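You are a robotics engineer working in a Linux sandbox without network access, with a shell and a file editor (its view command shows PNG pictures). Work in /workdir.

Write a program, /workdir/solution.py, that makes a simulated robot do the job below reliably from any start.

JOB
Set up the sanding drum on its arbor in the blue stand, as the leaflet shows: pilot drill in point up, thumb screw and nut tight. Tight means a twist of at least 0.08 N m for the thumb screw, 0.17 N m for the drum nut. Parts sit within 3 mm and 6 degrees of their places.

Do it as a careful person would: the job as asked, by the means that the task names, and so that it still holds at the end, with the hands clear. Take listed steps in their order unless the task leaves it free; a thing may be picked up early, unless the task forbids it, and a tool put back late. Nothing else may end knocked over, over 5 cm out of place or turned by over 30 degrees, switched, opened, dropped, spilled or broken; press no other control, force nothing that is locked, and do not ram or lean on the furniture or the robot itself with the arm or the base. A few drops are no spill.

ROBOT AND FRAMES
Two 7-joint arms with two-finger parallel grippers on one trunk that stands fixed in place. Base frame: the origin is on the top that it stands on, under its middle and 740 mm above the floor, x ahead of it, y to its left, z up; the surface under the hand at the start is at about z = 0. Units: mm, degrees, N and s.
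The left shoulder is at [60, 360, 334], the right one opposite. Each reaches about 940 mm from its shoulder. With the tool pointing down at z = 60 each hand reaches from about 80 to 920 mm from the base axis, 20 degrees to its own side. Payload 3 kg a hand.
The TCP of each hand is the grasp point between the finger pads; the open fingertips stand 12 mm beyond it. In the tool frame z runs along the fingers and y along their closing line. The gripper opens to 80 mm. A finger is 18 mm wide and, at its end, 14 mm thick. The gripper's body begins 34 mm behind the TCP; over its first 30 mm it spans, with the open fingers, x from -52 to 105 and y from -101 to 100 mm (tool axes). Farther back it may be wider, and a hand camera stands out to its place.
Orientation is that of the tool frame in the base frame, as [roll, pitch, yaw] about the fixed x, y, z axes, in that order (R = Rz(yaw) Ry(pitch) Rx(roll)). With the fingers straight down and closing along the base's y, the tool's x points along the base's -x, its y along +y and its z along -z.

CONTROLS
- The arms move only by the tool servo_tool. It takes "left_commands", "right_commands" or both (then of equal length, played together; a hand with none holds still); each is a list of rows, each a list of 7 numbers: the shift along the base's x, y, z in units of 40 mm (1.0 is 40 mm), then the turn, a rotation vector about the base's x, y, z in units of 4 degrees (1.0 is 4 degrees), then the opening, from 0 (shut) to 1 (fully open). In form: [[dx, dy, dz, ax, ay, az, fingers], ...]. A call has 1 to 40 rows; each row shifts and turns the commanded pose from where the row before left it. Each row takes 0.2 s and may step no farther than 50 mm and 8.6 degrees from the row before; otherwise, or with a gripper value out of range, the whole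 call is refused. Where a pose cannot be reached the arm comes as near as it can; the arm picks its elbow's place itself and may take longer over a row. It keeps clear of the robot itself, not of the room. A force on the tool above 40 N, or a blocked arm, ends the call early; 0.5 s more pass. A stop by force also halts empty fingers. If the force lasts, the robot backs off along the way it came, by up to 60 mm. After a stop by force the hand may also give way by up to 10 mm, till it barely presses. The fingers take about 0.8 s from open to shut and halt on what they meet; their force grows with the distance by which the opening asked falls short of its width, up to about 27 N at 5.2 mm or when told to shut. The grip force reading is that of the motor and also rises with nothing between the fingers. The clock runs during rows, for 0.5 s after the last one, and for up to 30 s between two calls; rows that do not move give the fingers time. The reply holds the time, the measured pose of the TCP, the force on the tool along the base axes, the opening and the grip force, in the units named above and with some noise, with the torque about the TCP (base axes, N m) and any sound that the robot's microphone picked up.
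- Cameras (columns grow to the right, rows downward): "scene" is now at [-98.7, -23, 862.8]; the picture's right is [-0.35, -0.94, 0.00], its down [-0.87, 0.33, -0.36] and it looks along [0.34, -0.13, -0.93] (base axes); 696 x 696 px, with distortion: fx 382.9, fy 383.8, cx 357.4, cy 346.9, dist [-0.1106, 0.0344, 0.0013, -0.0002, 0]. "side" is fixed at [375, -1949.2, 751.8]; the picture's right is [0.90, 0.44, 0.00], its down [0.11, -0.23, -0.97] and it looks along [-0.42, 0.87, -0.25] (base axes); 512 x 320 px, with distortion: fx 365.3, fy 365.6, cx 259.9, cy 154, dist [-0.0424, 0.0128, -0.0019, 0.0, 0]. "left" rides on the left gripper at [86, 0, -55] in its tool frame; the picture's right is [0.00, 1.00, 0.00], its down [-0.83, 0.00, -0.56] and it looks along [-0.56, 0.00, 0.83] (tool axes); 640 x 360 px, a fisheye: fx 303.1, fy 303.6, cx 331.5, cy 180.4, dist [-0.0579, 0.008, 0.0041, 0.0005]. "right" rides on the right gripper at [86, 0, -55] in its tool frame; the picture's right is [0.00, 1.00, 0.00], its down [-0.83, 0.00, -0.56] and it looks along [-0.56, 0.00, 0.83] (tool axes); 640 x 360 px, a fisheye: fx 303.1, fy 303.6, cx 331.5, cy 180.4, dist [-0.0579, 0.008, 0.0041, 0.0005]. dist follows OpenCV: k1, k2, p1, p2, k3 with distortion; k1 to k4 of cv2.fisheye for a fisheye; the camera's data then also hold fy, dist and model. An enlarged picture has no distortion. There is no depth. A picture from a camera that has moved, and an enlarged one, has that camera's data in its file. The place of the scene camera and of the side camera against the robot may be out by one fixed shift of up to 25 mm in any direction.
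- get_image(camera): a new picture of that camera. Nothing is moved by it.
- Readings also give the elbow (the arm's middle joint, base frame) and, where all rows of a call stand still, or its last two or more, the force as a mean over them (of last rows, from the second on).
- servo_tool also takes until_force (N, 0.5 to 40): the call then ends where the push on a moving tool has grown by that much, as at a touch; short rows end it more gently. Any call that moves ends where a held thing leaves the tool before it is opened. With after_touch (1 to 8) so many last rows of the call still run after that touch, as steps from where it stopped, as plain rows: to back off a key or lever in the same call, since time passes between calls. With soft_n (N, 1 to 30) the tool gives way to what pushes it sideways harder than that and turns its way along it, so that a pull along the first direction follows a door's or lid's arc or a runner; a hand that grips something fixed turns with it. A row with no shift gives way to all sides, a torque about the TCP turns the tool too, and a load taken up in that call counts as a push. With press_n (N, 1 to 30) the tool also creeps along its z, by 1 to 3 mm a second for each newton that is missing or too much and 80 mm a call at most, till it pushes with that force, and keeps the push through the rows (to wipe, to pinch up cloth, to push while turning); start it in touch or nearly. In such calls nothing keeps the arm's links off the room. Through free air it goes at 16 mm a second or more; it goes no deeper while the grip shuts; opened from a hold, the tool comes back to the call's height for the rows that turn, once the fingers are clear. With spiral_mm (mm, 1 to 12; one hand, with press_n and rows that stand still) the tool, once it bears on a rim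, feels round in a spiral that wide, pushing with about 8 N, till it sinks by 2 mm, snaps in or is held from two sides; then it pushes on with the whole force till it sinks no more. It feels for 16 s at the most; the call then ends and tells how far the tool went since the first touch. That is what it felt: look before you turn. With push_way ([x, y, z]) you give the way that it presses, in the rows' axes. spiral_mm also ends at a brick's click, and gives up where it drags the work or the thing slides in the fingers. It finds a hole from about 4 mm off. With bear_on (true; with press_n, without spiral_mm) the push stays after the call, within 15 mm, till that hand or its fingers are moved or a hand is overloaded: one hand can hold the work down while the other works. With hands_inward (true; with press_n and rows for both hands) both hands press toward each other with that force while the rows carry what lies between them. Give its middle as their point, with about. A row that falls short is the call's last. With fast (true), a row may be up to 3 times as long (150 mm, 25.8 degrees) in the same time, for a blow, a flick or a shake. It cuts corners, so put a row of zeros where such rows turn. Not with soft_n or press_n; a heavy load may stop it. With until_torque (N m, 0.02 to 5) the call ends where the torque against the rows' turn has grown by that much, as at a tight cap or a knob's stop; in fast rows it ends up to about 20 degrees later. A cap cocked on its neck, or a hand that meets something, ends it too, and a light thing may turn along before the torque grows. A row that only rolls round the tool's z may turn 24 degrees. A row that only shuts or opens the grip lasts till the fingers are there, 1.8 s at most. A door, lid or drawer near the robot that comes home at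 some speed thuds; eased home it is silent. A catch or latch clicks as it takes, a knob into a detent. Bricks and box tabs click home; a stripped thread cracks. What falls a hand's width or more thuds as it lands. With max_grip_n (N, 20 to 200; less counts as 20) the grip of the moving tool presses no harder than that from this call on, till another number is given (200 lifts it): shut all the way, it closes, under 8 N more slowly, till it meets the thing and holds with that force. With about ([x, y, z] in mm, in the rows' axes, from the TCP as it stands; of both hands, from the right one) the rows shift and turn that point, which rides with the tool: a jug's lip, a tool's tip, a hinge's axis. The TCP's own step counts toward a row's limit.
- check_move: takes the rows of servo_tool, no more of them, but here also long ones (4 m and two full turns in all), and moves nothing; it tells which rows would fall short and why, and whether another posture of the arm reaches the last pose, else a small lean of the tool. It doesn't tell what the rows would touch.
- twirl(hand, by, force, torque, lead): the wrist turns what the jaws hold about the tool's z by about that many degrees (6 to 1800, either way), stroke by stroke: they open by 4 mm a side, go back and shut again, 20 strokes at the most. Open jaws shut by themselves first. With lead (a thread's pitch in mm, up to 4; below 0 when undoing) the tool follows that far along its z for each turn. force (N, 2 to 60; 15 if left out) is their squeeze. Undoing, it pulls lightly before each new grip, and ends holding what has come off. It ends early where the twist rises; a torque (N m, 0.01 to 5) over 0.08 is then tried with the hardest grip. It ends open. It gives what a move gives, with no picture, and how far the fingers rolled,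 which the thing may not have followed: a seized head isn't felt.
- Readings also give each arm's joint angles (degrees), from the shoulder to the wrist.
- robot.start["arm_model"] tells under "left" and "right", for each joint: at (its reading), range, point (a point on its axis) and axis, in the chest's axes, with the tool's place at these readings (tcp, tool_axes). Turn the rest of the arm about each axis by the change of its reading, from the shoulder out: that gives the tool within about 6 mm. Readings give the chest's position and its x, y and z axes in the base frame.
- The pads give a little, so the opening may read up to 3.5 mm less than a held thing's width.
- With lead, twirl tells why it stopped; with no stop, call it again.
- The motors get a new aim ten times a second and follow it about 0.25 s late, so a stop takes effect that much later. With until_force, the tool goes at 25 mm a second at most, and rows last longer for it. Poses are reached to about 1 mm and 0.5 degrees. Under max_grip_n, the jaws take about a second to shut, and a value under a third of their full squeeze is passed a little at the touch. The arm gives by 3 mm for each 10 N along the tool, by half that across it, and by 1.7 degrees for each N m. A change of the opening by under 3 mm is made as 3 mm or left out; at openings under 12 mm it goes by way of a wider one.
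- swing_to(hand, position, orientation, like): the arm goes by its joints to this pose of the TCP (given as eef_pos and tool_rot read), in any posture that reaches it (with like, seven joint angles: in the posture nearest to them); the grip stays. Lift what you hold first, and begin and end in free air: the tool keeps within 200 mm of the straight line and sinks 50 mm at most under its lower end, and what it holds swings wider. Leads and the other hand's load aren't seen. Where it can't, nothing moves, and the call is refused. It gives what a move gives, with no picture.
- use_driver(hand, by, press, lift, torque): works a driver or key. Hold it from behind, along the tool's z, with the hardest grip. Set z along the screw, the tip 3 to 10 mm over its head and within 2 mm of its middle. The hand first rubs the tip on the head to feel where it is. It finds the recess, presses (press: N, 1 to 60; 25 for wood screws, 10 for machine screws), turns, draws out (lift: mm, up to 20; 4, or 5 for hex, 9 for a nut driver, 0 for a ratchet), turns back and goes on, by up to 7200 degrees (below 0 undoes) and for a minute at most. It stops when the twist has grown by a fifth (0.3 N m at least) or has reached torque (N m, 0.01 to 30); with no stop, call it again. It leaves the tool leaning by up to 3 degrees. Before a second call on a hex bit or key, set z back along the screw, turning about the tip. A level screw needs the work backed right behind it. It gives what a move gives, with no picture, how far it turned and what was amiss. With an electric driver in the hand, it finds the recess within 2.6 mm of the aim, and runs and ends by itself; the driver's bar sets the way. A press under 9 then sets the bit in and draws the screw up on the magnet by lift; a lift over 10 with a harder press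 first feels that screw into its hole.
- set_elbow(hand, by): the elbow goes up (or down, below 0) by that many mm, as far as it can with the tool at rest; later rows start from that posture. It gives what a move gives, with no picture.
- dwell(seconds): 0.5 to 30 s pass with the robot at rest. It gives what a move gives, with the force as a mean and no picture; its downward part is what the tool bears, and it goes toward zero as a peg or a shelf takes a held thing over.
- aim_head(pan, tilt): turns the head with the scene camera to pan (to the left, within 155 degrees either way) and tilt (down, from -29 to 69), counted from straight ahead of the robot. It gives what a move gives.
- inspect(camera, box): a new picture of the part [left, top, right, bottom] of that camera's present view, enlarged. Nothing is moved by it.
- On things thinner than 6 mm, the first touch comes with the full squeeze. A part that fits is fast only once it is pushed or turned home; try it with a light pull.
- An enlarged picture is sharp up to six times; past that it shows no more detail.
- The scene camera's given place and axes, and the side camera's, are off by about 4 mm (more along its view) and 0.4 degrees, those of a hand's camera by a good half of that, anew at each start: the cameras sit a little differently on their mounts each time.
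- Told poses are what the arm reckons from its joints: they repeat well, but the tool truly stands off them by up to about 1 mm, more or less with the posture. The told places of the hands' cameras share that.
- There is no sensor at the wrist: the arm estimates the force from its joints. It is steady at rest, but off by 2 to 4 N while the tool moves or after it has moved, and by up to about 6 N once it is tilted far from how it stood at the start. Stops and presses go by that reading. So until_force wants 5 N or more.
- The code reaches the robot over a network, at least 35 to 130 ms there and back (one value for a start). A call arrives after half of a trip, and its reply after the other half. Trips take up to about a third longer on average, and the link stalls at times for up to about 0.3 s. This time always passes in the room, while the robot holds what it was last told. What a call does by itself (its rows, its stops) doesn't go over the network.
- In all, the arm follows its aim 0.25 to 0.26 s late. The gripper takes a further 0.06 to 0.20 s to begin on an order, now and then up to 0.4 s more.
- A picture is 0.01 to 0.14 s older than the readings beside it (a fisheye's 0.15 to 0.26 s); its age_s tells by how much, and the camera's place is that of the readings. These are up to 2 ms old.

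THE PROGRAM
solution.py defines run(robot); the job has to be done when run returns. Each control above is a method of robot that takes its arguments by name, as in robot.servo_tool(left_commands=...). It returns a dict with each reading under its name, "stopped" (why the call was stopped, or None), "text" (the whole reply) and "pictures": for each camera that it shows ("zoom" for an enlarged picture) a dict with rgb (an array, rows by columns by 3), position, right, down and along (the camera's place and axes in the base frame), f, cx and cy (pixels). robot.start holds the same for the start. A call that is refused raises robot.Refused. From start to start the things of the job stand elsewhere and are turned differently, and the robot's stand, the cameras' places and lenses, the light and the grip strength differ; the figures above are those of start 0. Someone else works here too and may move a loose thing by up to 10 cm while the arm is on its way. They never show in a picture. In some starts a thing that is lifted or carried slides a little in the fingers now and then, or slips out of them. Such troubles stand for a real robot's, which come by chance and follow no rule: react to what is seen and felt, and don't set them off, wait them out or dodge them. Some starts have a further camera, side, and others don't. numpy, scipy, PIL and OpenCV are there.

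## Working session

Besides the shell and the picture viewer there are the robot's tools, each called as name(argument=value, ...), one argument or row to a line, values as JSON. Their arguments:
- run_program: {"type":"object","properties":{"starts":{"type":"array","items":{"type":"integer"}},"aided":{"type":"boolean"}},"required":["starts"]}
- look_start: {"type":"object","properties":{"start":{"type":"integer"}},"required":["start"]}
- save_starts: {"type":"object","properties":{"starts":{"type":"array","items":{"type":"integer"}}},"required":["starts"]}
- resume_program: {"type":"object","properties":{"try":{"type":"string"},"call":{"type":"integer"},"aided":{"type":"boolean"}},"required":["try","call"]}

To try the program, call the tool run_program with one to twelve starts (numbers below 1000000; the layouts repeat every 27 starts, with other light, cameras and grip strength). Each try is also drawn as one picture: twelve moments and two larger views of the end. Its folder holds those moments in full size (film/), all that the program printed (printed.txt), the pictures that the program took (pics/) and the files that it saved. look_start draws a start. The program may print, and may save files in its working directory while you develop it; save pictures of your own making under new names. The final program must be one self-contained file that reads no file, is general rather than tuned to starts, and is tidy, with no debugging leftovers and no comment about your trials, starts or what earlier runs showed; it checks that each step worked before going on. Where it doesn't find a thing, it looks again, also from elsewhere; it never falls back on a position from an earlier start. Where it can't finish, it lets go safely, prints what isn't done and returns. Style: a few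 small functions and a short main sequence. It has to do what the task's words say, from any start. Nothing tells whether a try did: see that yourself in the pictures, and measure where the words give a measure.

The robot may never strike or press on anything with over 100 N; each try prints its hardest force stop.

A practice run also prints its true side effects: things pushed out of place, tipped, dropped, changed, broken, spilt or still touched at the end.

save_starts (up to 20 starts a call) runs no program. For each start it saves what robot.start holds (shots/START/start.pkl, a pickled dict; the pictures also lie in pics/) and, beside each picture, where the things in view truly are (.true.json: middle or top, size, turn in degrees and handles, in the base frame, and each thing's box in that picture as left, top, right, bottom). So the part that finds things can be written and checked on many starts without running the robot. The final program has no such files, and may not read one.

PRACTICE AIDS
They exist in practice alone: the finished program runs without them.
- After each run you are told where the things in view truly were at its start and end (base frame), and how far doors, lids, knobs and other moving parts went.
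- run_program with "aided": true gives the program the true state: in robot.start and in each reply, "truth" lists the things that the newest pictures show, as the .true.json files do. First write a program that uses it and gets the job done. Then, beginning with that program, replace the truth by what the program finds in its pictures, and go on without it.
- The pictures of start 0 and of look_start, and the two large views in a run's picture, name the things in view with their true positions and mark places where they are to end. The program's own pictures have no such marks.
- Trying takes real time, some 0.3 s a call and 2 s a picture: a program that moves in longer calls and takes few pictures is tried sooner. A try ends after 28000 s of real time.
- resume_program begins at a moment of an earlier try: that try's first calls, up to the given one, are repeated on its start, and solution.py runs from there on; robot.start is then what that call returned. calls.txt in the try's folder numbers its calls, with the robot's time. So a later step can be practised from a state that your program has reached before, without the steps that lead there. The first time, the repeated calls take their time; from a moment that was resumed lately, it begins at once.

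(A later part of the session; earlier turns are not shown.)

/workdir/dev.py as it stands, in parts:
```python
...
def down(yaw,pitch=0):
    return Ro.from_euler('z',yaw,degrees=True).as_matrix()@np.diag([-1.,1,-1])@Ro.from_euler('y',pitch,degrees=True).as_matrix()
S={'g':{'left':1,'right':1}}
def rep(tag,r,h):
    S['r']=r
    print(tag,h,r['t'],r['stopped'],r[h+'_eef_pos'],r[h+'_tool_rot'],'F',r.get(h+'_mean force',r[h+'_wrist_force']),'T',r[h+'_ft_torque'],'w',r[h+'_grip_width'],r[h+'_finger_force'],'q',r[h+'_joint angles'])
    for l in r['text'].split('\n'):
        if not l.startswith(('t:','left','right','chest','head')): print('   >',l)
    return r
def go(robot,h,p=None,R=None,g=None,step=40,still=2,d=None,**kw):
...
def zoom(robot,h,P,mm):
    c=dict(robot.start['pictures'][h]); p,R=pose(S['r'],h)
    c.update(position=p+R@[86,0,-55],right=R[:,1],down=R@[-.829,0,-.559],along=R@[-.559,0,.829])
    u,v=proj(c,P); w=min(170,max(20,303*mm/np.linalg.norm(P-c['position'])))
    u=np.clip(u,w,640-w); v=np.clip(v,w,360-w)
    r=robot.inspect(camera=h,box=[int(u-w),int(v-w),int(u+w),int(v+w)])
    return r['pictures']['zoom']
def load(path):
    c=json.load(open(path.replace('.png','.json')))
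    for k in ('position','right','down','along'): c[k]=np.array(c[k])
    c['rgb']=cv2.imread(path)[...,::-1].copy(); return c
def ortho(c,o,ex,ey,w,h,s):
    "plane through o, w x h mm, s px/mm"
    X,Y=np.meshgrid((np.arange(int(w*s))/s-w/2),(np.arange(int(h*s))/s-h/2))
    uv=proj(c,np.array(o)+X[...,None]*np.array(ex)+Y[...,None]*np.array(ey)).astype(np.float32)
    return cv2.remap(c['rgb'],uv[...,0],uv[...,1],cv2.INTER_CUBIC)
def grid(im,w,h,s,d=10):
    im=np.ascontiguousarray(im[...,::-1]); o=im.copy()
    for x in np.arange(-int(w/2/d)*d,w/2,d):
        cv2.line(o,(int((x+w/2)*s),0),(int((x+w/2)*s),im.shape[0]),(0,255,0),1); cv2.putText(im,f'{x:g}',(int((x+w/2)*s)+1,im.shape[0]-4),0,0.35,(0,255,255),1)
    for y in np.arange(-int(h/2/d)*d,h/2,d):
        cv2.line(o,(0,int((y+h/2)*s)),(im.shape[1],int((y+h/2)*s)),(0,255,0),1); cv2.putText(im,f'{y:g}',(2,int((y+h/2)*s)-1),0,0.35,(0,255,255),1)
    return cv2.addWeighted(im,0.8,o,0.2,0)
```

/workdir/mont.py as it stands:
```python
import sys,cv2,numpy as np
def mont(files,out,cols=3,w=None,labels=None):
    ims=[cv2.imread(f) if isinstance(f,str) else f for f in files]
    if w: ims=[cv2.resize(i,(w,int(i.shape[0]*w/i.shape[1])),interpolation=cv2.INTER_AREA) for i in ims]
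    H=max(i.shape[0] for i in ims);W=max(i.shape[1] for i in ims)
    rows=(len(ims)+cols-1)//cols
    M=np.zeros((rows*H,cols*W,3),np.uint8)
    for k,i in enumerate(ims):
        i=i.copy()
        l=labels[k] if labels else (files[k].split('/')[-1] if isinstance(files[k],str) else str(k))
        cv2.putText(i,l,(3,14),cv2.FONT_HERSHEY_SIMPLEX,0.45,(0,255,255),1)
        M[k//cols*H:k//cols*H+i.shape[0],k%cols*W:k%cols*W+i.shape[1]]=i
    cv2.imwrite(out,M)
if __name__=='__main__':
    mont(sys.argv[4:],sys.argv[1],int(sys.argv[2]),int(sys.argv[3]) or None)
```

View /workdir/v/a.png

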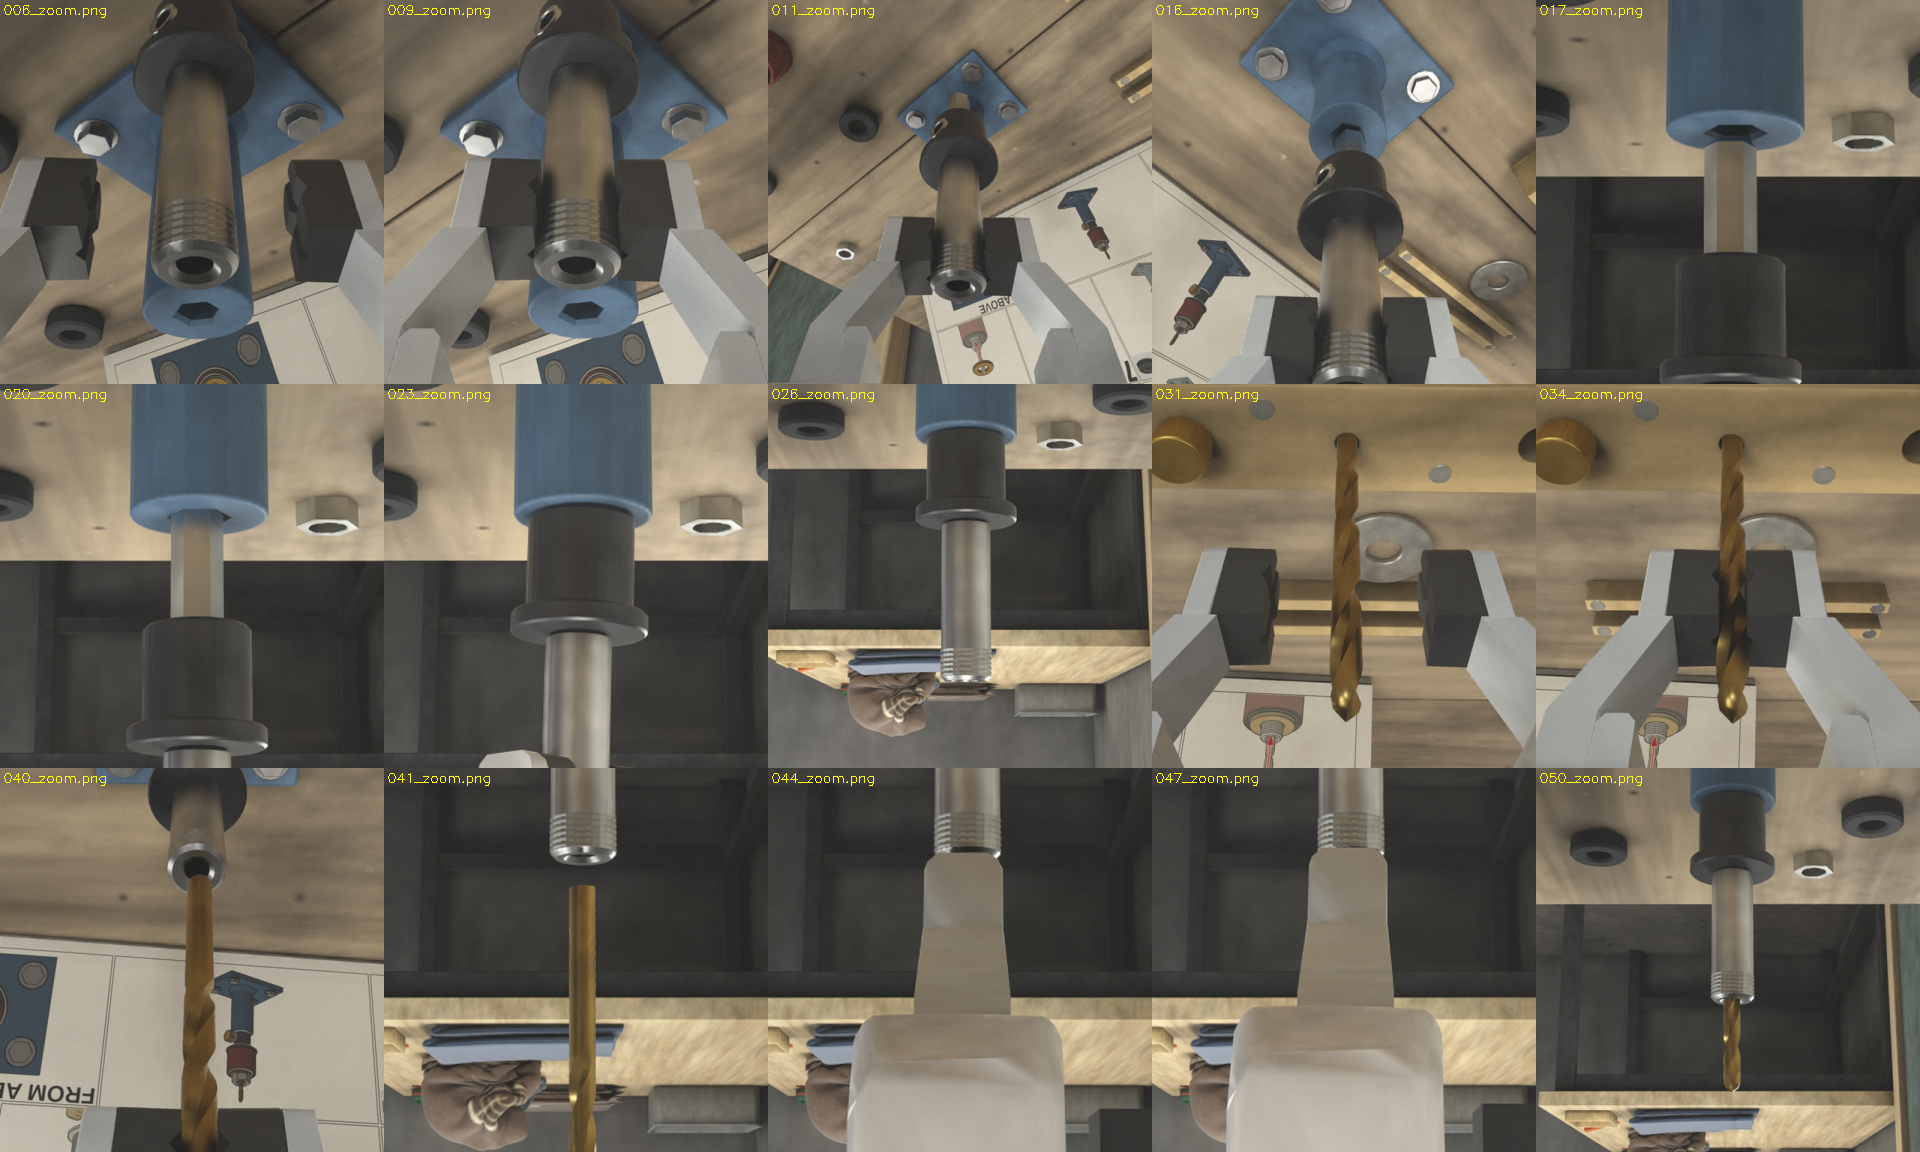

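```bash
cd /workdir
cat > kin.py <<'EOF'
import numpy as np
from scipy.spatial.transform import Rotation as Ro
def skew(a): return np.array([[0,-a[2],a[1]],[a[2],0,-a[0]],[-a[1],a[0],0]])
class Arm:
    def __init__(s,start,h):
        m=start['arm_model'][h]; c=np.array(start['chest position']); s.h=h
        s.at=np.array(m['at']); s.lim=np.array(m['range']); s.pt=np.array(m['point'])+c
        s.ax=np.array(m['axis']); s.ax/=np.linalg.norm(s.ax,axis=1)[:,None]
        s.tcp=np.array(m['tcp'])+c; s.R=Ro.from_matrix(np.array(m['tool_axes']).T).as_matrix()
        s.K=np.array([skew(a) for a in s.ax]); s.K2=s.K@s.K
    def fk(s,q):
        q=np.atleast_2d(q); n=len(q); t=np.radians(q-s.at)
        R=np.tile(np.eye(3),(n,1,1)); p=np.zeros((n,3)); P=[];A=[]
        for j in range(7):
            P.append(R@s.pt[j]+p); A.append(R@s.ax[j])
            Rj=np.eye(3)+np.sin(t[:,j,None,None])*s.K[j]+(1-np.cos(t[:,j,None,None]))*s.K2[j]
            R=R@Rj; p=P[-1]-R@s.pt[j]
        return R@s.tcp+p,R@s.R,np.stack(P,1),np.stack(A,1)
    def ik(s,p,R,q,it=60,margin=3):
        q=np.array(q,float)
        for i in range(it):
            pe,Re,P,A=s.fk(q)
            e=np.hstack([(p-pe)/300,Ro.from_matrix(R@Re.transpose(0,2,1)).as_rotvec()])
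            J=np.concatenate([np.cross(A,pe[:,None]-P)/300,A],2).transpose(0,2,1)
            for k in range(2):
                dq=(J.transpose(0,2,1)@np.linalg.solve(J@J.transpose(0,2,1)+1e-3*np.eye(6),e[...,None]))[...,0]
                stuck=((q<=s.lim[:,0]+margin)&(dq<0))|((q>=s.lim[:,1]-margin)&(dq>0))
                J=J*~stuck[:,None,:]
            dq=np.degrees(dq); dq/=np.maximum(1,np.abs(dq).max(1,keepdims=True)/25)
            q=np.clip(q+dq,s.lim[:,0]+margin,s.lim[:,1]-margin)
        return q,np.linalg.norm(e,axis=1)<0.003
EOF
python3 - <<'EOF'
from dev import *
from kin import *
import pickle
st=pickle.load(open('shots/0/start.pkl','rb'))
a=Arm(st,'right')
print(a.fk([0.7, -18.3, 40.5, 160.3, 20.6, 35.2, 22.5])[:2])
print(a.fk([135.4, 24.3, -81.6, 169.7, 74.6, 24.7, -18.7])[:2])
rng=np.random.default_rng(0)
for sx,sy in ((355,-135),(255,-85),(255,-185),(355,-335),(305,-385),(255,-385)):
  for yaw,pit in ((-90,90),(90,-90)):
    q0=rng.uniform(a.lim[:,0],a.lim[:,1],(300,7))
    q,ok=a.ik(np.array([sx,sy-30,93]),down(yaw,pit),q0)
    q=q[ok]; _,_,P,A=a.fk(q)
    m=np.minimum(q-a.lim[:,0],a.lim[:,1]-q)
    print(sx,sy,yaw,ok.sum())
    o=np.argsort(-m.min(1))[:40:10]
    for i in o: print('   ',np.round(q[i]),'wrist',np.round(P[i,4]),'elbow',np.round(P[i,3]))
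EOF
```

```text
(array([[ 354.82, -134.9 ,  179.79]]), array([[[-1.  , -0.  ,  0.01],
        [-0.  ,  1.  ,  0.  ],
        [-0.01,  0.  , -1.  ]]]))
(array([[ 296.4 , -218.4 ,   70.15]]), array([[[-1.  ,  0.  , -0.  ],
        [ 0.  ,  1.  , -0.01],
        [ 0.  , -0.01, -1.  ]]]))
355 -135 -90 133
    [ 11.  30. -12. 152.  91.  96.  -2.] wrist [ 358. -372.  181.] elbow [ 289. -333.  566.]
    [ 43.  39. -39. 153. 100. 114.  -1.] wrist [ 356. -372.  181.] elbow [ 278. -228.  538.]
    [ 132.  -39. -141.  153.   75.   66.    1.] wrist [ 353. -372.  181.] elbow [ 266. -510.  538.]
    [-56.  44.  46. 153.  71.  59.   3.] wrist [ 350. -372.  181.] elbow [ 254. -546.  520.]
355 -135 90 141
    [   8.   30.   -9.  152.   90.   94. -182.] wrist [ 358. -372.  181.] elbow [ 289. -342.  566.]
    [  30.   34.  -28.  152.   95.  105. -182.] wrist [ 357. -372.  181.] elbow [ 285. -277.  555.]
    [  54.   46.  -48.  153.  105.  123. -179.] wrist [ 353. -372.  181.] elbow [ 266. -180.  512.]
    [  61.   52.  -52.  154.  110.  130. -176.] wrist [ 350. -372.  181.] elbow [ 253. -146.  487.]
255 -85 -90 177
    [ 145.  -37. -144.  164.   90.   69.  -15.] wrist [ 277. -322.  178.] elbow [ 287. -462.  545.]
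    [-45.  42.  42. 164.  87.  62. -14.] wrist [ 277. -322.  178.] elbow [ 282. -502.  528.]
    [  0.  29.   8. 164.  98.  88. -13.] wrist [ 275. -322.  179.] elbow [ 285. -348.  570.]
    [ 45.  33. -28. 165. 108. 109.  -9.] wrist [ 269. -322.  180.] elbow [ 251. -221.  559.]
255 -85 90 158
    [ 143.  -38. -143.  164.   90.   67. -195.] wrist [ 277. -322.  178.] elbow [ 287. -470.  542.]
    [ -48.   44.   44.  164.   86.   59. -194.] wrist [ 277. -322.  178.] elbow [ 279. -515.  520.]
    [ -64.   57.   52.  165.   77.   42. -192.] wrist [ 273. -322.  179.] elbow [ 249. -594.  461.]
    [ -73.   68.   54.  166.   67.   30. -186.] wrist [ 265. -322.  180.] elbow [ 213. -640.  406.]
255 -185 -90 118
    [-132.  -49.  132.  163.   90.  126.  -17.] wrist [ 280. -422.  177.] elbow [ 290. -198.  500.]
    [ 29.  37. -36. 163.  84. 110. -16.] wrist [ 279. -422.  178.] elbow [ 297. -283.  545.]
    [  0.  30. -13. 163.  77.  94. -13.] wrist [ 276. -422.  179.] elbow [ 286. -378.  569.]
    [-31.  29.  12. 164.  71.  80. -10.] wrist [ 271. -422.  180.] elbow [ 261. -462.  570.]
255 -185 90 118
    [-134.  -47.  133.  163.   89.  124. -197.] wrist [ 280. -422.  177.] elbow [ 292. -207.  506.]
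    [  38.   42.  -42.  163.   87.  117. -196.] wrist [ 280. -422.  177.] elbow [ 296. -245.  528.]
    [  66.   69.  -55.  163.  102.  149. -194.] wrist [ 276. -422.  179.] elbow [ 247. -102.  404.]
    [ -36.   30.   16.  164.   70.   78. -190.] wrist [ 270. -422.  180.] elbow [ 256. -474.  569.]
355 -335 -90 127
    [ 28.  62. -56. 138.  75. 136. -14.] wrist [ 376. -572.  179.] elbow [ 358. -281.  442.]
    [  9.  44. -41. 139.  67. 117.  -7.] wrist [ 366. -572.  180.] elbow [ 331. -371.  516.]
    [-26.  33. -10. 141.  57.  98.   2.] wrist [ 352. -572.  181.] elbow [ 272. -477.  553.]
    [-71.  38.  30. 144.  42.  79.  15.] wrist [ 333. -572.  178.] elbow [ 180. -583.  540.]
355 -335 90 114
    [ -35.   33.   -1.  142.   54.   94. -176.] wrist [ 349. -572.  181.] elbow [ 256. -498.  555.]
    [ -74.   39.   33.  144.   40.   78. -164.] wrist [ 331. -572.  178.] elbow [ 172. -591.  536.]
    [ -86.   44.   42.  145.   34.   73. -158.] wrist [ 322. -572.  175.] elbow [ 135. -620.  517.]
    [  87.  -49. -133.  146.   28.   69. -153.] wrist [ 315. -572.  171.] elbow [ 105. -640.  496.]
305 -385 -90 123
    [ 14.  57. -53. 138.  61. 128. -20.] wrist [ 335. -622.  176.] elbow [ 360. -354.  462.]
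    [-15.  38. -29. 141.  52. 107.  -7.] wrist [ 315. -622.  180.] elbow [ 293. -463.  539.]
    [-62.  33.  12. 143.  38.  89.   8.] wrist [ 293. -622.  180.] elbow [ 189. -563.  554.]
    [-82.  37.  29. 144.  31.  83.  16.] wrist [ 281. -622.  178.] elbow [ 134. -601.  541.]
305 -385 90 106
    [ -45.   33.   -2.  142.   43.   95. -177.] wrist [ 301. -622.  181.] elbow [ 227. -532.  556.]
    [ -77.   36.   25.  144.   33.   84. -167.] wrist [ 285. -622.  179.] elbow [ 151. -591.  547.]
    [  67.  -56. -130.  146.    9.   73. -143.] wrist [ 252. -622.  163.] elbow [   4. -653.  467.]
    [  84.  -43. -140.  145.   23.   78. -157.] wrist [ 270. -622.  174.] elbow [  87. -627.  521.]
255 -385 -90 142
    [ 18.  66. -57. 141.  58. 132. -31.] wrist [ 301. -622.  168.] elbow [ 373. -332.  423.]
    [-11.  40. -36. 145.  48. 107. -14.] wrist [ 276. -622.  178.] elbow [ 300. -456.  534.]
    [-28.  34. -21. 146.  43.  99.  -7.] wrist [ 266. -622.  180.] elbow [ 257. -500.  554.]
    [-88.  35.  28. 149.  25.  82.  14.] wrist [ 234. -622.  178.] elbow [ 106. -601.  549.]
255 -385 90 95
    [ -45.   31.   -7.  147.   39.   94. -182.] wrist [ 258. -622.  181.] elbow [ 219. -533.  561.]
    [ -94.   37.   32.  150.   22.   81. -163.] wrist [ 230. -622.  177.] elbow [  89. -609.  544.]
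    [  67.  -47. -135.  150.   10.   76. -151.] wrist [ 212. -622.  170.] elbow [   9. -633.  506.]
    [  53.  -60. -129.  151.   -4.   76. -137.] wrist [ 195. -622.  157.] elbow [ -70. -638.  447.]
```

```bash
cd /workdir; python3 - <<'EOF'
s=open('dev.py').read()
s=s.replace("c=dict(robot.start['pictures'][h]);","c=dict(f=303.1,fy=303.6,cx=331.5,cy=180.4,dist=[-0.0579,0.008,0.0041,0.0005],model='fisheye');")
s=s.replace("""    print(tag,h,r['t'],r['stopped'],r[h+'_eef_pos'],r[h+'_tool_rot'],'F',r.get(h+'_mean force',r[h+'_wrist_force']),'T',r[h+'_ft_torque'],'w',r[h+'_grip_width'],r[h+'_finger_force'],'q',r[h+'_joint angles'])""",
"""    print(tag,h[0],r['t'],r[h+'_eef_pos'],r[h+'_tool_rot'],'F',r.get(h+'_mean force',r[h+'_wrist_force']),'T',r[h+'_ft_torque'],'w',r[h+'_grip_width'],r[h+'_finger_force'],'q',r[h+'_joint angles'])""")
s=s.replace("print('   >',l)","print('   >',l[:200])")
s+='''
def swing(robot,h,p,R,like=None):
    kw={'like':list(like)} if like is not None else {}
    r=robot.swing_to(hand=h,position=[float(x) for x in p],orientation=list(Ro.from_matrix(R).as_euler('xyz',degrees=True)),**kw)
    S[h]=(np.array(p,float),R); return rep('swing',r,h)
A=np.array
'''
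open('dev.py','w').write(s)
EOF
cat > last.sh <<'EOF'
R=$(ls -d runs/* | tail -1); cat $R/printed.txt | sed 's/ q \[.*//' | cut -c1-260; python3 mont.py v/a.png ${1:-5} ${2:-320} $R/pics/*zoom.png
EOF
cat > solution.py <<'EOF'
import sys; sys.path.insert(0,'/workdir')
from dev import *
def run(robot):
    S['r']=robot.start
    print(robot.start.keys())
    h='right'; S['g'][h]=0.4
    go(robot,h,d=[0,0,40])
    go(robot,'left',[400,300,300],down(0))
    go(robot,h,[305,10,280],down(90),0.5)
    go(robot,h,[305,10,49])
    zoom(robot,h,A([305,10,40]),25)
    go(robot,h,g=0,still=6)
    go(robot,h,[305,10,280])
    zoom(robot,h,A([305,10,265]),25)
    go(robot,h,[355,-220,280])
    swing(robot,h,[355,-200,220],down(-90,90),[11,30,-12,152,91,96,-2])
    go(robot,h,[355,-200,93])
    zoom(robot,h,A([355,-150,93]),30)
    go(robot,'left',[200,-60,300],down(-30,0))
    go(robot,h,[355,-179,93])
    zoom(robot,h,A([355,-155,93]),25)
    go(robot,h,[355,-160,93],until_force=5,step=2)
    zoom(robot,h,A([355,-155,93]),25)
    go(robot,h,press_n=6,spiral_mm=3,still=4)
    zoom(robot,h,A([355,-155,93]),25)
EOF
```

```text
(no output)
```

resume_program(
  try="007_start0",
  call=40,
)

```text
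start 0: the program ran to its end; ended at 128 s after 19 calls; force stops 0; side effects: sa screw is still touched; picture: runs/008_start0/film.png
truly, at the start (base frame, mm): sanding arbor middle [303.0, -89.0, 55.0], turned -177.0 degrees; pilot drill middle [305.0, 60.0, 59.0], turned 90.0 degrees; wide washer middle [394.0, 79.0, 2.0], turned 88.0 degrees; rubber ring middle [296.0, -218.0, 6.0], turned 103.0 degrees; rubber ring middle [267.0, -367.0, 6.0], turned -67.0 degrees; rubber ring middle [440.0, -320.0, 6.0], turned -71.0 degrees; sanding sleeve middle [197.0, -221.0, 18.0], turned -137.0 degrees; brass washer middle [159.0, 123.0, 2.0], turned -140.0 degrees; thumb screw middle [305.0, 10.0, 34.0], turned 90.0 degrees; drum nut middle [411.0, -397.0, 6.0], turned 86.0 degrees; leaflet middle [595.0, -138.0, 133.0], turned -94.0 degrees; spur plate middle [442.0, 290.0, 14.0], turned -90.0 degrees
truly, at the end (base frame, mm): sanding arbor middle [355.0, -135.0, 110.0], turned -90.0 degrees; pilot drill middle [355.0, -134.0, 144.0], turned 99.0 degrees; wide washer middle [394.0, 79.0, 2.0], turned 88.0 degrees; rubber ring middle [296.0, -218.0, 6.0], turned 103.0 degrees; rubber ring middle [267.0, -367.0, 6.0], turned -67.0 degrees; rubber ring middle [440.0, -320.0, 6.0], turned -71.0 degrees; sanding sleeve middle [197.0, -221.0, 18.0], turned -137.0 degrees; brass washer middle [159.0, 123.0, 2.0], turned -140.0 degrees; thumb screw middle [357.0, -159.0, 90.0], turned -17.0 degrees; drum nut middle [411.0, -397.0, 6.0], turned 86.0 degrees; leaflet middle [595.0, -138.0, 133.0], turned -94.0 degrees
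27, 1.37, 0.67] T [-0.15, -0.07, 0.05] w 79.9 0.0 q [10.1, -34.6, -0.1, 156.7, -0.1, 57.8, 10.1]
go [305.  10. 280.]  r 89.5 [304.0, 10.5, 279.3] [-179.7, 0.3, -90.1] F [-0.09, 0.63, 0.17] T [-0.06, -0.09, -0.02] w 40.5 0.0 q [25.1, -16.5, 31.0, 142.6, 10.7, 51.7, -41.4]
go [305.  10.  49.]  r 91.6 [304.2, 10.0, 48.7] [-179.7, 0.3, -90.2] F [0.38, 1.17, 0.59] T [-0.11, 0.02, -0.12] w 40.5 0.1 q [30.1, 20.7, 21.3, 145.8, -27.7, 16.1, -13.0]
go [305.  10.  49.]  r 94.1 [304.4, 9.9, 48.6] [-179.7, 0.3, -90.2] F [1.17, 0.78, 0.5] T [-0.06, 0.09, -0.09] w 16.9 26.8 q [30.1, 20.7, 21.3, 145.8, -27.8, 16.1, -12.9]
go [305.  10. 280.]  r 96.3 [303.9, 10.4, 279.4] [-179.7, 0.3, -90.2] F [-0.14, 0.02, 1.37] T [-0.07, 0.06, -0.09] w 16.9 26.6 q [21.8, -17.2, 34.2, 142.6, 12.1, 52.0, -42.5]
go [ 355. -220.  280.]  r 98.6 [354.0, -219.2, 278.9] [-179.9, 0.2, -90.0] F [0.79, -0.49, 0.09] T [0.02, 0.24, -0.11] w 16.9 27.0 q [14.3, -37.9, 11.5, 161.7, 8.8, 55.8, -71.5]
swing r 102.8 [355.1, -200.2, 219.9] [14.6, -90.0, -104.4] F [-0.3, 2.3, 0.9] T [-0.09, 0.13, -0.03] w 16.9 27.4 q [-8.4, 0.7, -1.5, 162.7, 80.3, 92.8, 16.4]
go [ 355. -200.   93.]  r 104.6 [354.5, -199.9, 92.5] [81.1, -89.9, -171.2] F [-0.57, 2.36, 0.69] T [-0.14, 0.07, -0.01] w 16.9 26.7 q [-6.3, 30.0, -2.4, 151.7, 81.7, 91.0, -2.0]
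go [200. -60. 300.]  l 107.9 [200.0, -59.7, 299.9] [179.9, 0.0, 150.0] F [-1.82, 0.17, -0.04] T [-0.02, -0.16, 0.11] w 79.9 0.1 q [36.2, -19.2, 34.1, 140.7, 12.7, 56.0, 31.6]
go [ 355. -179.   93.]  r 109.1 [355.0, -179.5, 92.3] [81.5, -89.9, -171.5] F [-0.45, 2.49, 0.34] T [0.13, -0.01, -0.19] w 16.9 26.8 q [-4.8, 29.9, -0.3, 152.0, 85.0, 90.0, -2.1]
go [ 355. -160.   93.] {'until_force': 5} r 110.5 [355.1, -176.0, 92.3] [78.9, -89.9, -169.0] F [0.0, 1.3, 1.3] T [-0.06, -0.11, -0.19] w 16.9 26.7 q [-4.6, 29.9, 0.1, 152.0, 85.6, 89.8, -2.1]
   > stopped in row 4 (right hand): the force on the tool changed by as much as was asked; the commanded pose now lies on the row's line, as far along as the tool got
go [ 355.1 -176.    92.3] {'press_n': 6, 'spiral_mm': 3} r 127.8 [357.0, -175.9, 90.8] [-86.9, -89.1, -3.3] F [-0.68, -3.9, 1.41] T [-0.07, 0.06, -0.01] w 16.9 27.1 q [-5.4, 30.3, 0.9, 151.7, 85.6, 89.5, -1.0]
   > the right tool went since the first touch: [2.1, -0.2, -2.0]
```

```bash
cd /workdir; sh last.sh 3 480
```

```text
dict_keys(['stopped', 'text', 't', 'left_eef_pos', 'left_tool_rot', 'left_wrist_force', 'left_ft_torque', 'left_grip_width', 'left_finger_force', 'left_joint angles', 'left_elbow', 'right_eef_pos', 'right_tool_rot', 'right_wrist_force', 'right_ft_torque', 'rig
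go [ 353.7 -135.2  275.8]  r 82.5 [353.5, -135.0, 276.1] [179.7, 0.2, -180.0] F [-0.14, 0.82, 1.07] T [-0.08, -0.02, -0.16] w 32.3 0.2
go [400. 300. 300.]  l 86.1 [400.4, 300.0, 299.8] [180.0, 0.1, -179.9] F [-1.27, 1.37, 0.67] T [-0.15, -0.07, 0.05] w 79.9 0.0
go [305.  10. 280.]  r 89.5 [304.0, 10.5, 279.3] [-179.7, 0.3, -90.1] F [-0.09, 0.63, 0.17] T [-0.06, -0.09, -0.02] w 40.5 0.0
go [305.  10.  49.]  r 91.6 [304.2, 10.0, 48.7] [-179.7, 0.3, -90.2] F [0.38, 1.17, 0.59] T [-0.11, 0.02, -0.12] w 40.5 0.1
go [305.  10.  49.]  r 94.1 [304.4, 9.9, 48.6] [-179.7, 0.3, -90.2] F [1.17, 0.78, 0.5] T [-0.06, 0.09, -0.09] w 16.9 26.8
go [305.  10. 280.]  r 96.3 [303.9, 10.4, 279.4] [-179.7, 0.3, -90.2] F [-0.14, 0.02, 1.37] T [-0.07, 0.06, -0.09] w 16.9 26.6
go [ 355. -220.  280.]  r 98.6 [354.0, -219.2, 278.9] [-179.9, 0.2, -90.0] F [0.79, -0.49, 0.09] T [0.02, 0.24, -0.11] w 16.9 27.0
swing r 102.8 [355.1, -200.2, 219.9] [14.6, -90.0, -104.4] F [-0.3, 2.3, 0.9] T [-0.09, 0.13, -0.03] w 16.9 27.4
go [ 355. -200.   93.]  r 104.6 [354.5, -199.9, 92.5] [81.1, -89.9, -171.2] F [-0.57, 2.36, 0.69] T [-0.14, 0.07, -0.01] w 16.9 26.7
go [200. -60. 300.]  l 107.9 [200.0, -59.7, 299.9] [179.9, 0.0, 150.0] F [-1.82, 0.17, -0.04] T [-0.02, -0.16, 0.11] w 79.9 0.1
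go [ 355. -179.   93.]  r 109.1 [355.0, -179.5, 92.3] [81.5, -89.9, -171.5] F [-0.45, 2.49, 0.34] T [0.13, -0.01, -0.19] w 16.9 26.8
go [ 355. -160.   93.] {'until_force': 5} r 110.5 [355.1, -176.0, 92.3] [78.9, -89.9, -169.0] F [0.0, 1.3, 1.3] T [-0.06, -0.11, -0.19] w 16.9 26.7
   > stopped in row 4 (right hand): the force on the tool changed by as much as was asked; the commanded pose now lies on the row's line, as far along as the tool got
go [ 355.1 -176.    92.3] {'press_n': 6, 'spiral_mm': 3} r 127.8 [357.0, -175.9, 90.8] [-86.9, -89.1, -3.3] F [-0.68, -3.9, 1.41] T [-0.07, 0.06, -0.01] w 16.9 27.1
   > the right tool went since the first touch: [2.1, -0.2, -2.0]
```

View /workdir/v/a.png

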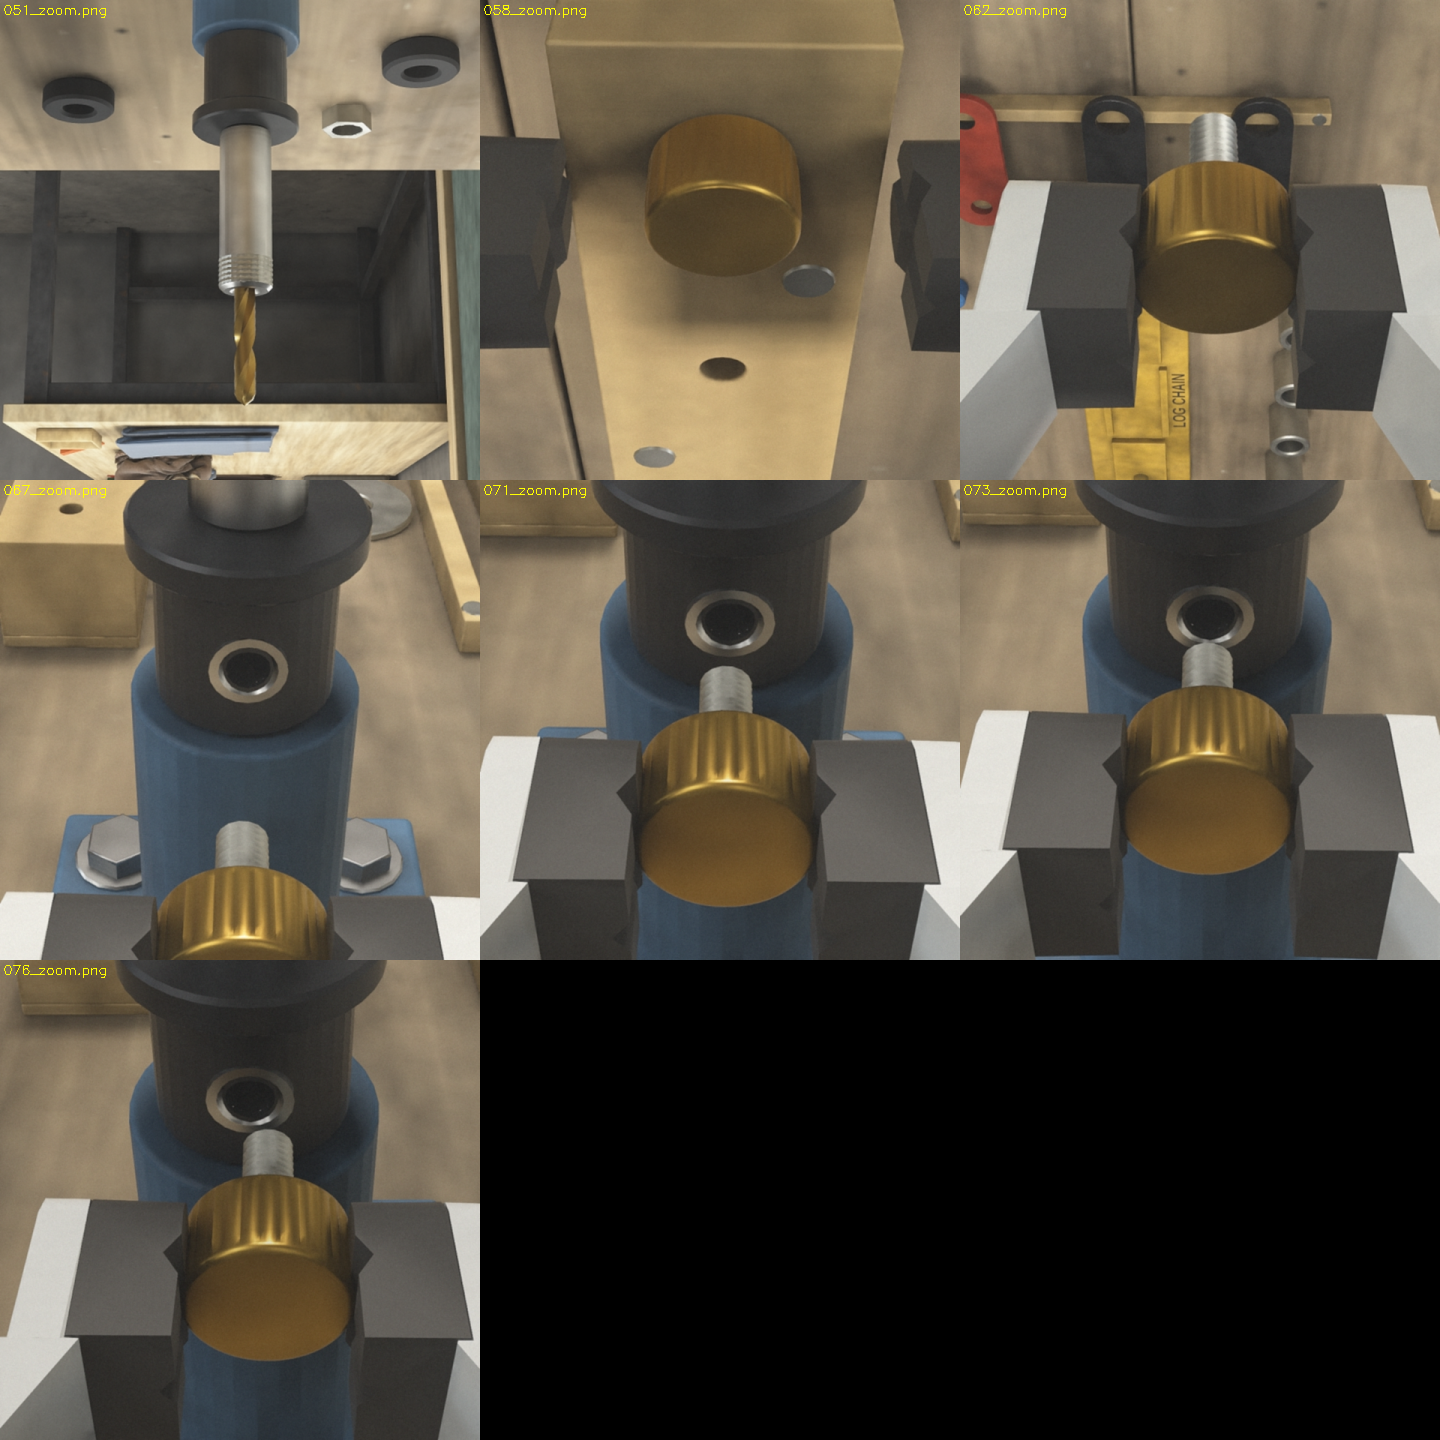

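```bash
cd /workdir; python3 - <<'EOF'
from dev import *
from mont import mont
P='runs/008_start0/pics/'
ims=[]
for f in ('067','071','073'):
    ims.append(grid(ortho(load(P+f+'_zoom.png'),[355,-149,95],[1,0,0],[0,0,-1],24,24,20),24,24,20,2))
mont(ims,'v/a.png',3)
EOF
tail -12 runs/008_start0/calls.txt
```

```text
48 96.4 s inspect
49 98.6 s servo_tool
50 102.8 s swing_to
51 104.6 s servo_tool
52 104.7 s inspect
53 107.9 s servo_tool
54 109.1 s servo_tool
55 109.1 s inspect
56 110.5 s servo_tool
57 110.5 s inspect
58 127.8 s servo_tool
59 127.8 s inspect
```

View /workdir/v/a.png

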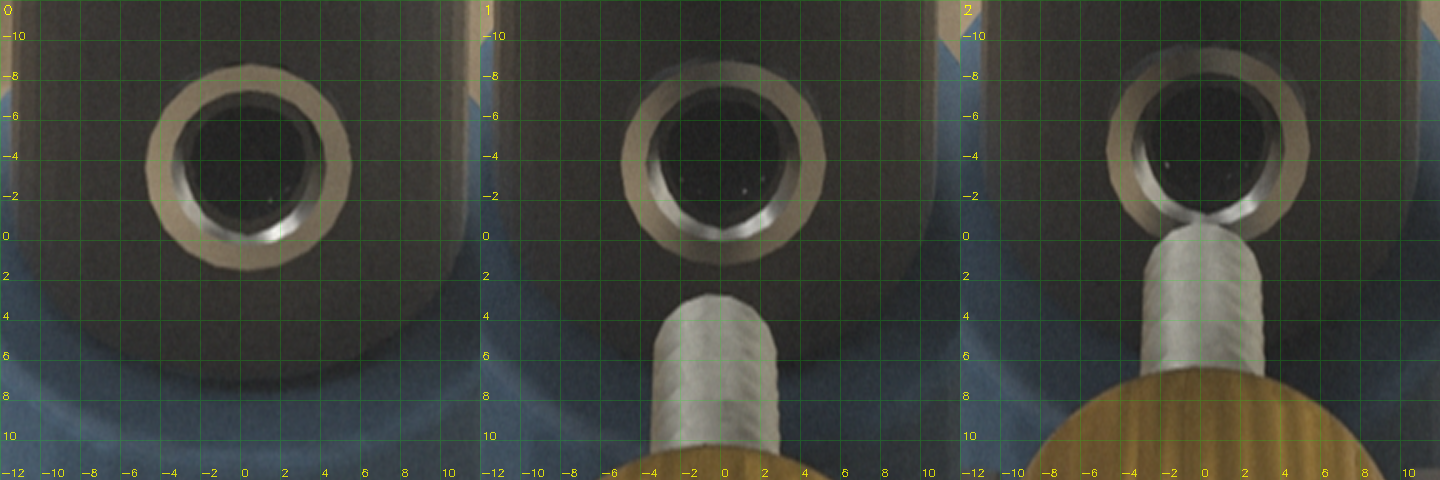

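```bash
cd /workdir; cat > solution.py <<'EOF'
import sys; sys.path.insert(0,'/workdir')
from dev import *
def roll(a): return down(-90,90)@Ro.from_euler('z',a,degrees=True).as_matrix()
def run(robot):
    S['r']=robot.start
    h='right'; S['g'][h]=0
    S[h]=(A([355,-179,93.]),down(-90,90))
    go(robot,h,[355,-180,98.5],roll(-30))
    go(robot,h,[355,-160,98.5],until_force=5,step=1)
    zoom(robot,h,A([355,-155,98]),25)
    go(robot,h,press_n=5,still=4)
    go(robot,h,R=roll(30),press_n=5,still=2)
    zoom(robot,h,A([355,-155,98]),25)
    for i in range(2):
        go(robot,h,g=0.33,still=3)
        go(robot,h,R=roll(-30))
        zoom(robot,h,A([355,-155,98]),25)
        go(robot,h,g=0,still=3)
        go(robot,h,R=roll(30),press_n=4,still=2)
    zoom(robot,h,A([355,-155,98]),25)
    rep('twirl',robot.twirl(hand=h,by=-10,force=15),h)
    rep('twirl',robot.twirl(hand=h,by=20,force=15),h)
    zoom(robot,h,A([355,-155,98]),25)
EOF
```

```text
(no output)
```

resume_program(
  try="008_start0",
  call=55,
)

```text
start 0: the program ran to its end; ended at 146 s after 20 calls; force stops 0; side effects: none; picture: runs/009_start0/film.png
truly, at the start (base frame, mm): sanding arbor middle [303.0, -89.0, 55.0], turned -177.0 degrees; pilot drill middle [305.0, 60.0, 59.0], turned 90.0 degrees; wide washer middle [394.0, 79.0, 2.0], turned 88.0 degrees; rubber ring middle [296.0, -218.0, 6.0], turned 103.0 degrees; rubber ring middle [267.0, -367.0, 6.0], turned -67.0 degrees; rubber ring middle [440.0, -320.0, 6.0], turned -71.0 degrees; sanding sleeve middle [197.0, -221.0, 18.0], turned -137.0 degrees; brass washer middle [159.0, 123.0, 2.0], turned -140.0 degrees; thumb screw middle [305.0, 10.0, 34.0], turned 90.0 degrees; drum nut middle [411.0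, -397.0, 6.0], turned 86.0 degrees; leaflet middle [595.0, -138.0, 133.0], turned -94.0 degrees; spur plate middle [442.0, 290.0, 14.0], turned -90.0 degrees
truly, at the end (base frame, mm): sanding arbor middle [355.0, -135.0, 110.0], turned -91.0 degrees; pilot drill middle [355.0, -135.0, 144.0], turned 111.0 degrees; wide washer middle [394.0, 79.0, 2.0], turned 88.0 degrees; rubber ring middle [296.0, -218.0, 6.0], turned 103.0 degrees; rubber ring middle [267.0, -367.0, 6.0], turned -67.0 degrees; rubber ring middle [440.0, -320.0, 6.0], turned -71.0 degrees; sanding sleeve middle [197.0, -221.0, 18.0], turned -137.0 degrees; brass washer middle [159.0, 123.0, 2.0], turned -140.0 degrees; thumb screw middle [355.0, -153.0, 97.0], turned 179.0 degrees; drum nut middle [411.0, -397.0, 6.0], turned 86.0 degrees; leaflet middle [595.0, -138.0, 133.0], turned -94.0 degrees
 0.6] T [-0.13, 0.02, -0.21] w 16.9 26.8 q [-5.2, 28.6, 1.0, 152.6, 85.5, 89.3, -31.3]
   > stopped in row 8 (right hand): the force on the tool changed by as much as was asked; the commanded pose now lies on the row's line, as far along as the tool got
go [ 355.3 -175.    97.9] {'press_n': 5} r 114.7 [355.0, -168.3, 97.8] [90.6, -59.8, 179.6] F [-1.08, -0.92, -1.29] T [-0.03, -0.19, -0.23] w 16.9 27.1 q [-4.7, 28.4, 1.7, 152.8, 86.7, 88.9, -31.3]
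go [ 355.  -168.3   97.8] {'press_n': 5} r 117.3 [355.4, -167.9, 97.6] [-90.0, -60.0, -0.5] F [-2.09, -6.37, -1.92] T [-0.06, 0.0, -0.25] w 16.9 27.4 q [-5.0, 28.6, 1.8, 152.9, 87.1, 89.1, 28.6]
go [ 355.4 -167.9   97.6]  r 119.6 [355.4, -168.1, 97.5] [-89.9, -60.0, -0.6] F [-0.94, 1.0, 1.08] T [0.02, -0.01, -0.26] w 27.0 0.1 q [-5.0, 28.7, 1.8, 152.8, 87.1, 89.1, 28.6]
go [ 355.4 -167.9   97.6]  r 122.2 [354.7, -164.9, 98.5] [90.0, -60.0, -179.7] F [0.16, 1.16, 2.11] T [-0.06, 0.0, -0.16] w 27.0 0.0 q [-5.8, 28.6, 3.1, 152.7, 86.7, 88.4, -31.1]
go [ 354.7 -164.9   98.5]  r 123.9 [354.8, -164.9, 98.4] [89.9, -60.0, -179.6] F [0.27, 0.21, 2.59] T [-0.07, 0.01, -0.19] w 16.9 27.0 q [-5.8, 28.7, 3.1, 152.6, 86.7, 88.5, -31.2]
go [ 354.7 -164.9   98.5] {'press_n': 4} r 126.5 [356.1, -164.5, 98.7] [-90.9, -60.0, 0.6] F [1.35, -3.39, 3.0] T [-0.24, 0.06, -0.19] w 16.9 26.9 q [-5.7, 28.2, 3.3, 152.9, 87.3, 88.0, 29.0]
go [ 356.1 -164.5   98.7]  r 128.5 [356.2, -164.7, 98.6] [-90.9, -60.0, 0.6] F [-0.1, 2.47, 1.7] T [-0.21, 0.09, -0.2] w 27.0 0.1 q [-5.7, 28.2, 3.3, 152.9, 87.3, 88.0, 29.0]
go [ 356.1 -164.5   98.7]  r 131.1 [353.9, -161.8, 99.0] [89.6, -60.1, -179.3] F [-2.41, 0.54, 3.95] T [0.28, 0.14, -0.15] w 27.4 1.4 q [-6.7, 28.6, 4.5, 152.8, 86.9, 88.0, -31.2]
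go [ 353.9 -161.8   99. ]  r 132.8 [355.1, -163.3, 98.9] [89.9, -59.9, -179.5] F [0.24, -0.73, 5.18] T [0.0, 0.24, -0.22] w 17.4 27.0 q [-6.8, 28.6, 4.3, 152.6, 86.7, 87.9, -31.2]
go [ 353.9 -161.8   99. ] {'press_n': 4} r 135.3 [356.4, -163.1, 98.7] [-89.9, -60.4, 0.1] F [1.1, -3.93, 5.26] T [-0.04, 0.0, -0.33] w 17.2 27.0 q [-6.8, 28.6, 4.3, 152.6, 86.9, 87.9, 28.6]
twirl r 140.0 [356.4, -162.6, 98.9] [-89.9, -69.9, 0.2] F [-0.68, 1.97, 1.21] T [0.06, 0.03, -0.13] w 28.4 0.0 q [-6.9, 28.6, 4.6, 152.6, 86.9, 87.8, 19.1]
   > fingers rolled: -10.0
   > strokes: 1
twirl r 145.5 [356.6, -163.1, 98.9] [-90.4, -50.0, 0.7] F [-0.92, 2.27, 0.89] T [-0.02, 0.17, -0.2] w 28.6 0.0 q [-6.8, 28.4, 4.5, 152.6, 86.8, 87.5, 39.2]
   > fingers rolled: 20.0
   > strokes: 1
```

```bash
cd /workdir; sh last.sh 4 400 >/dev/null
```

```text
(no output)
```

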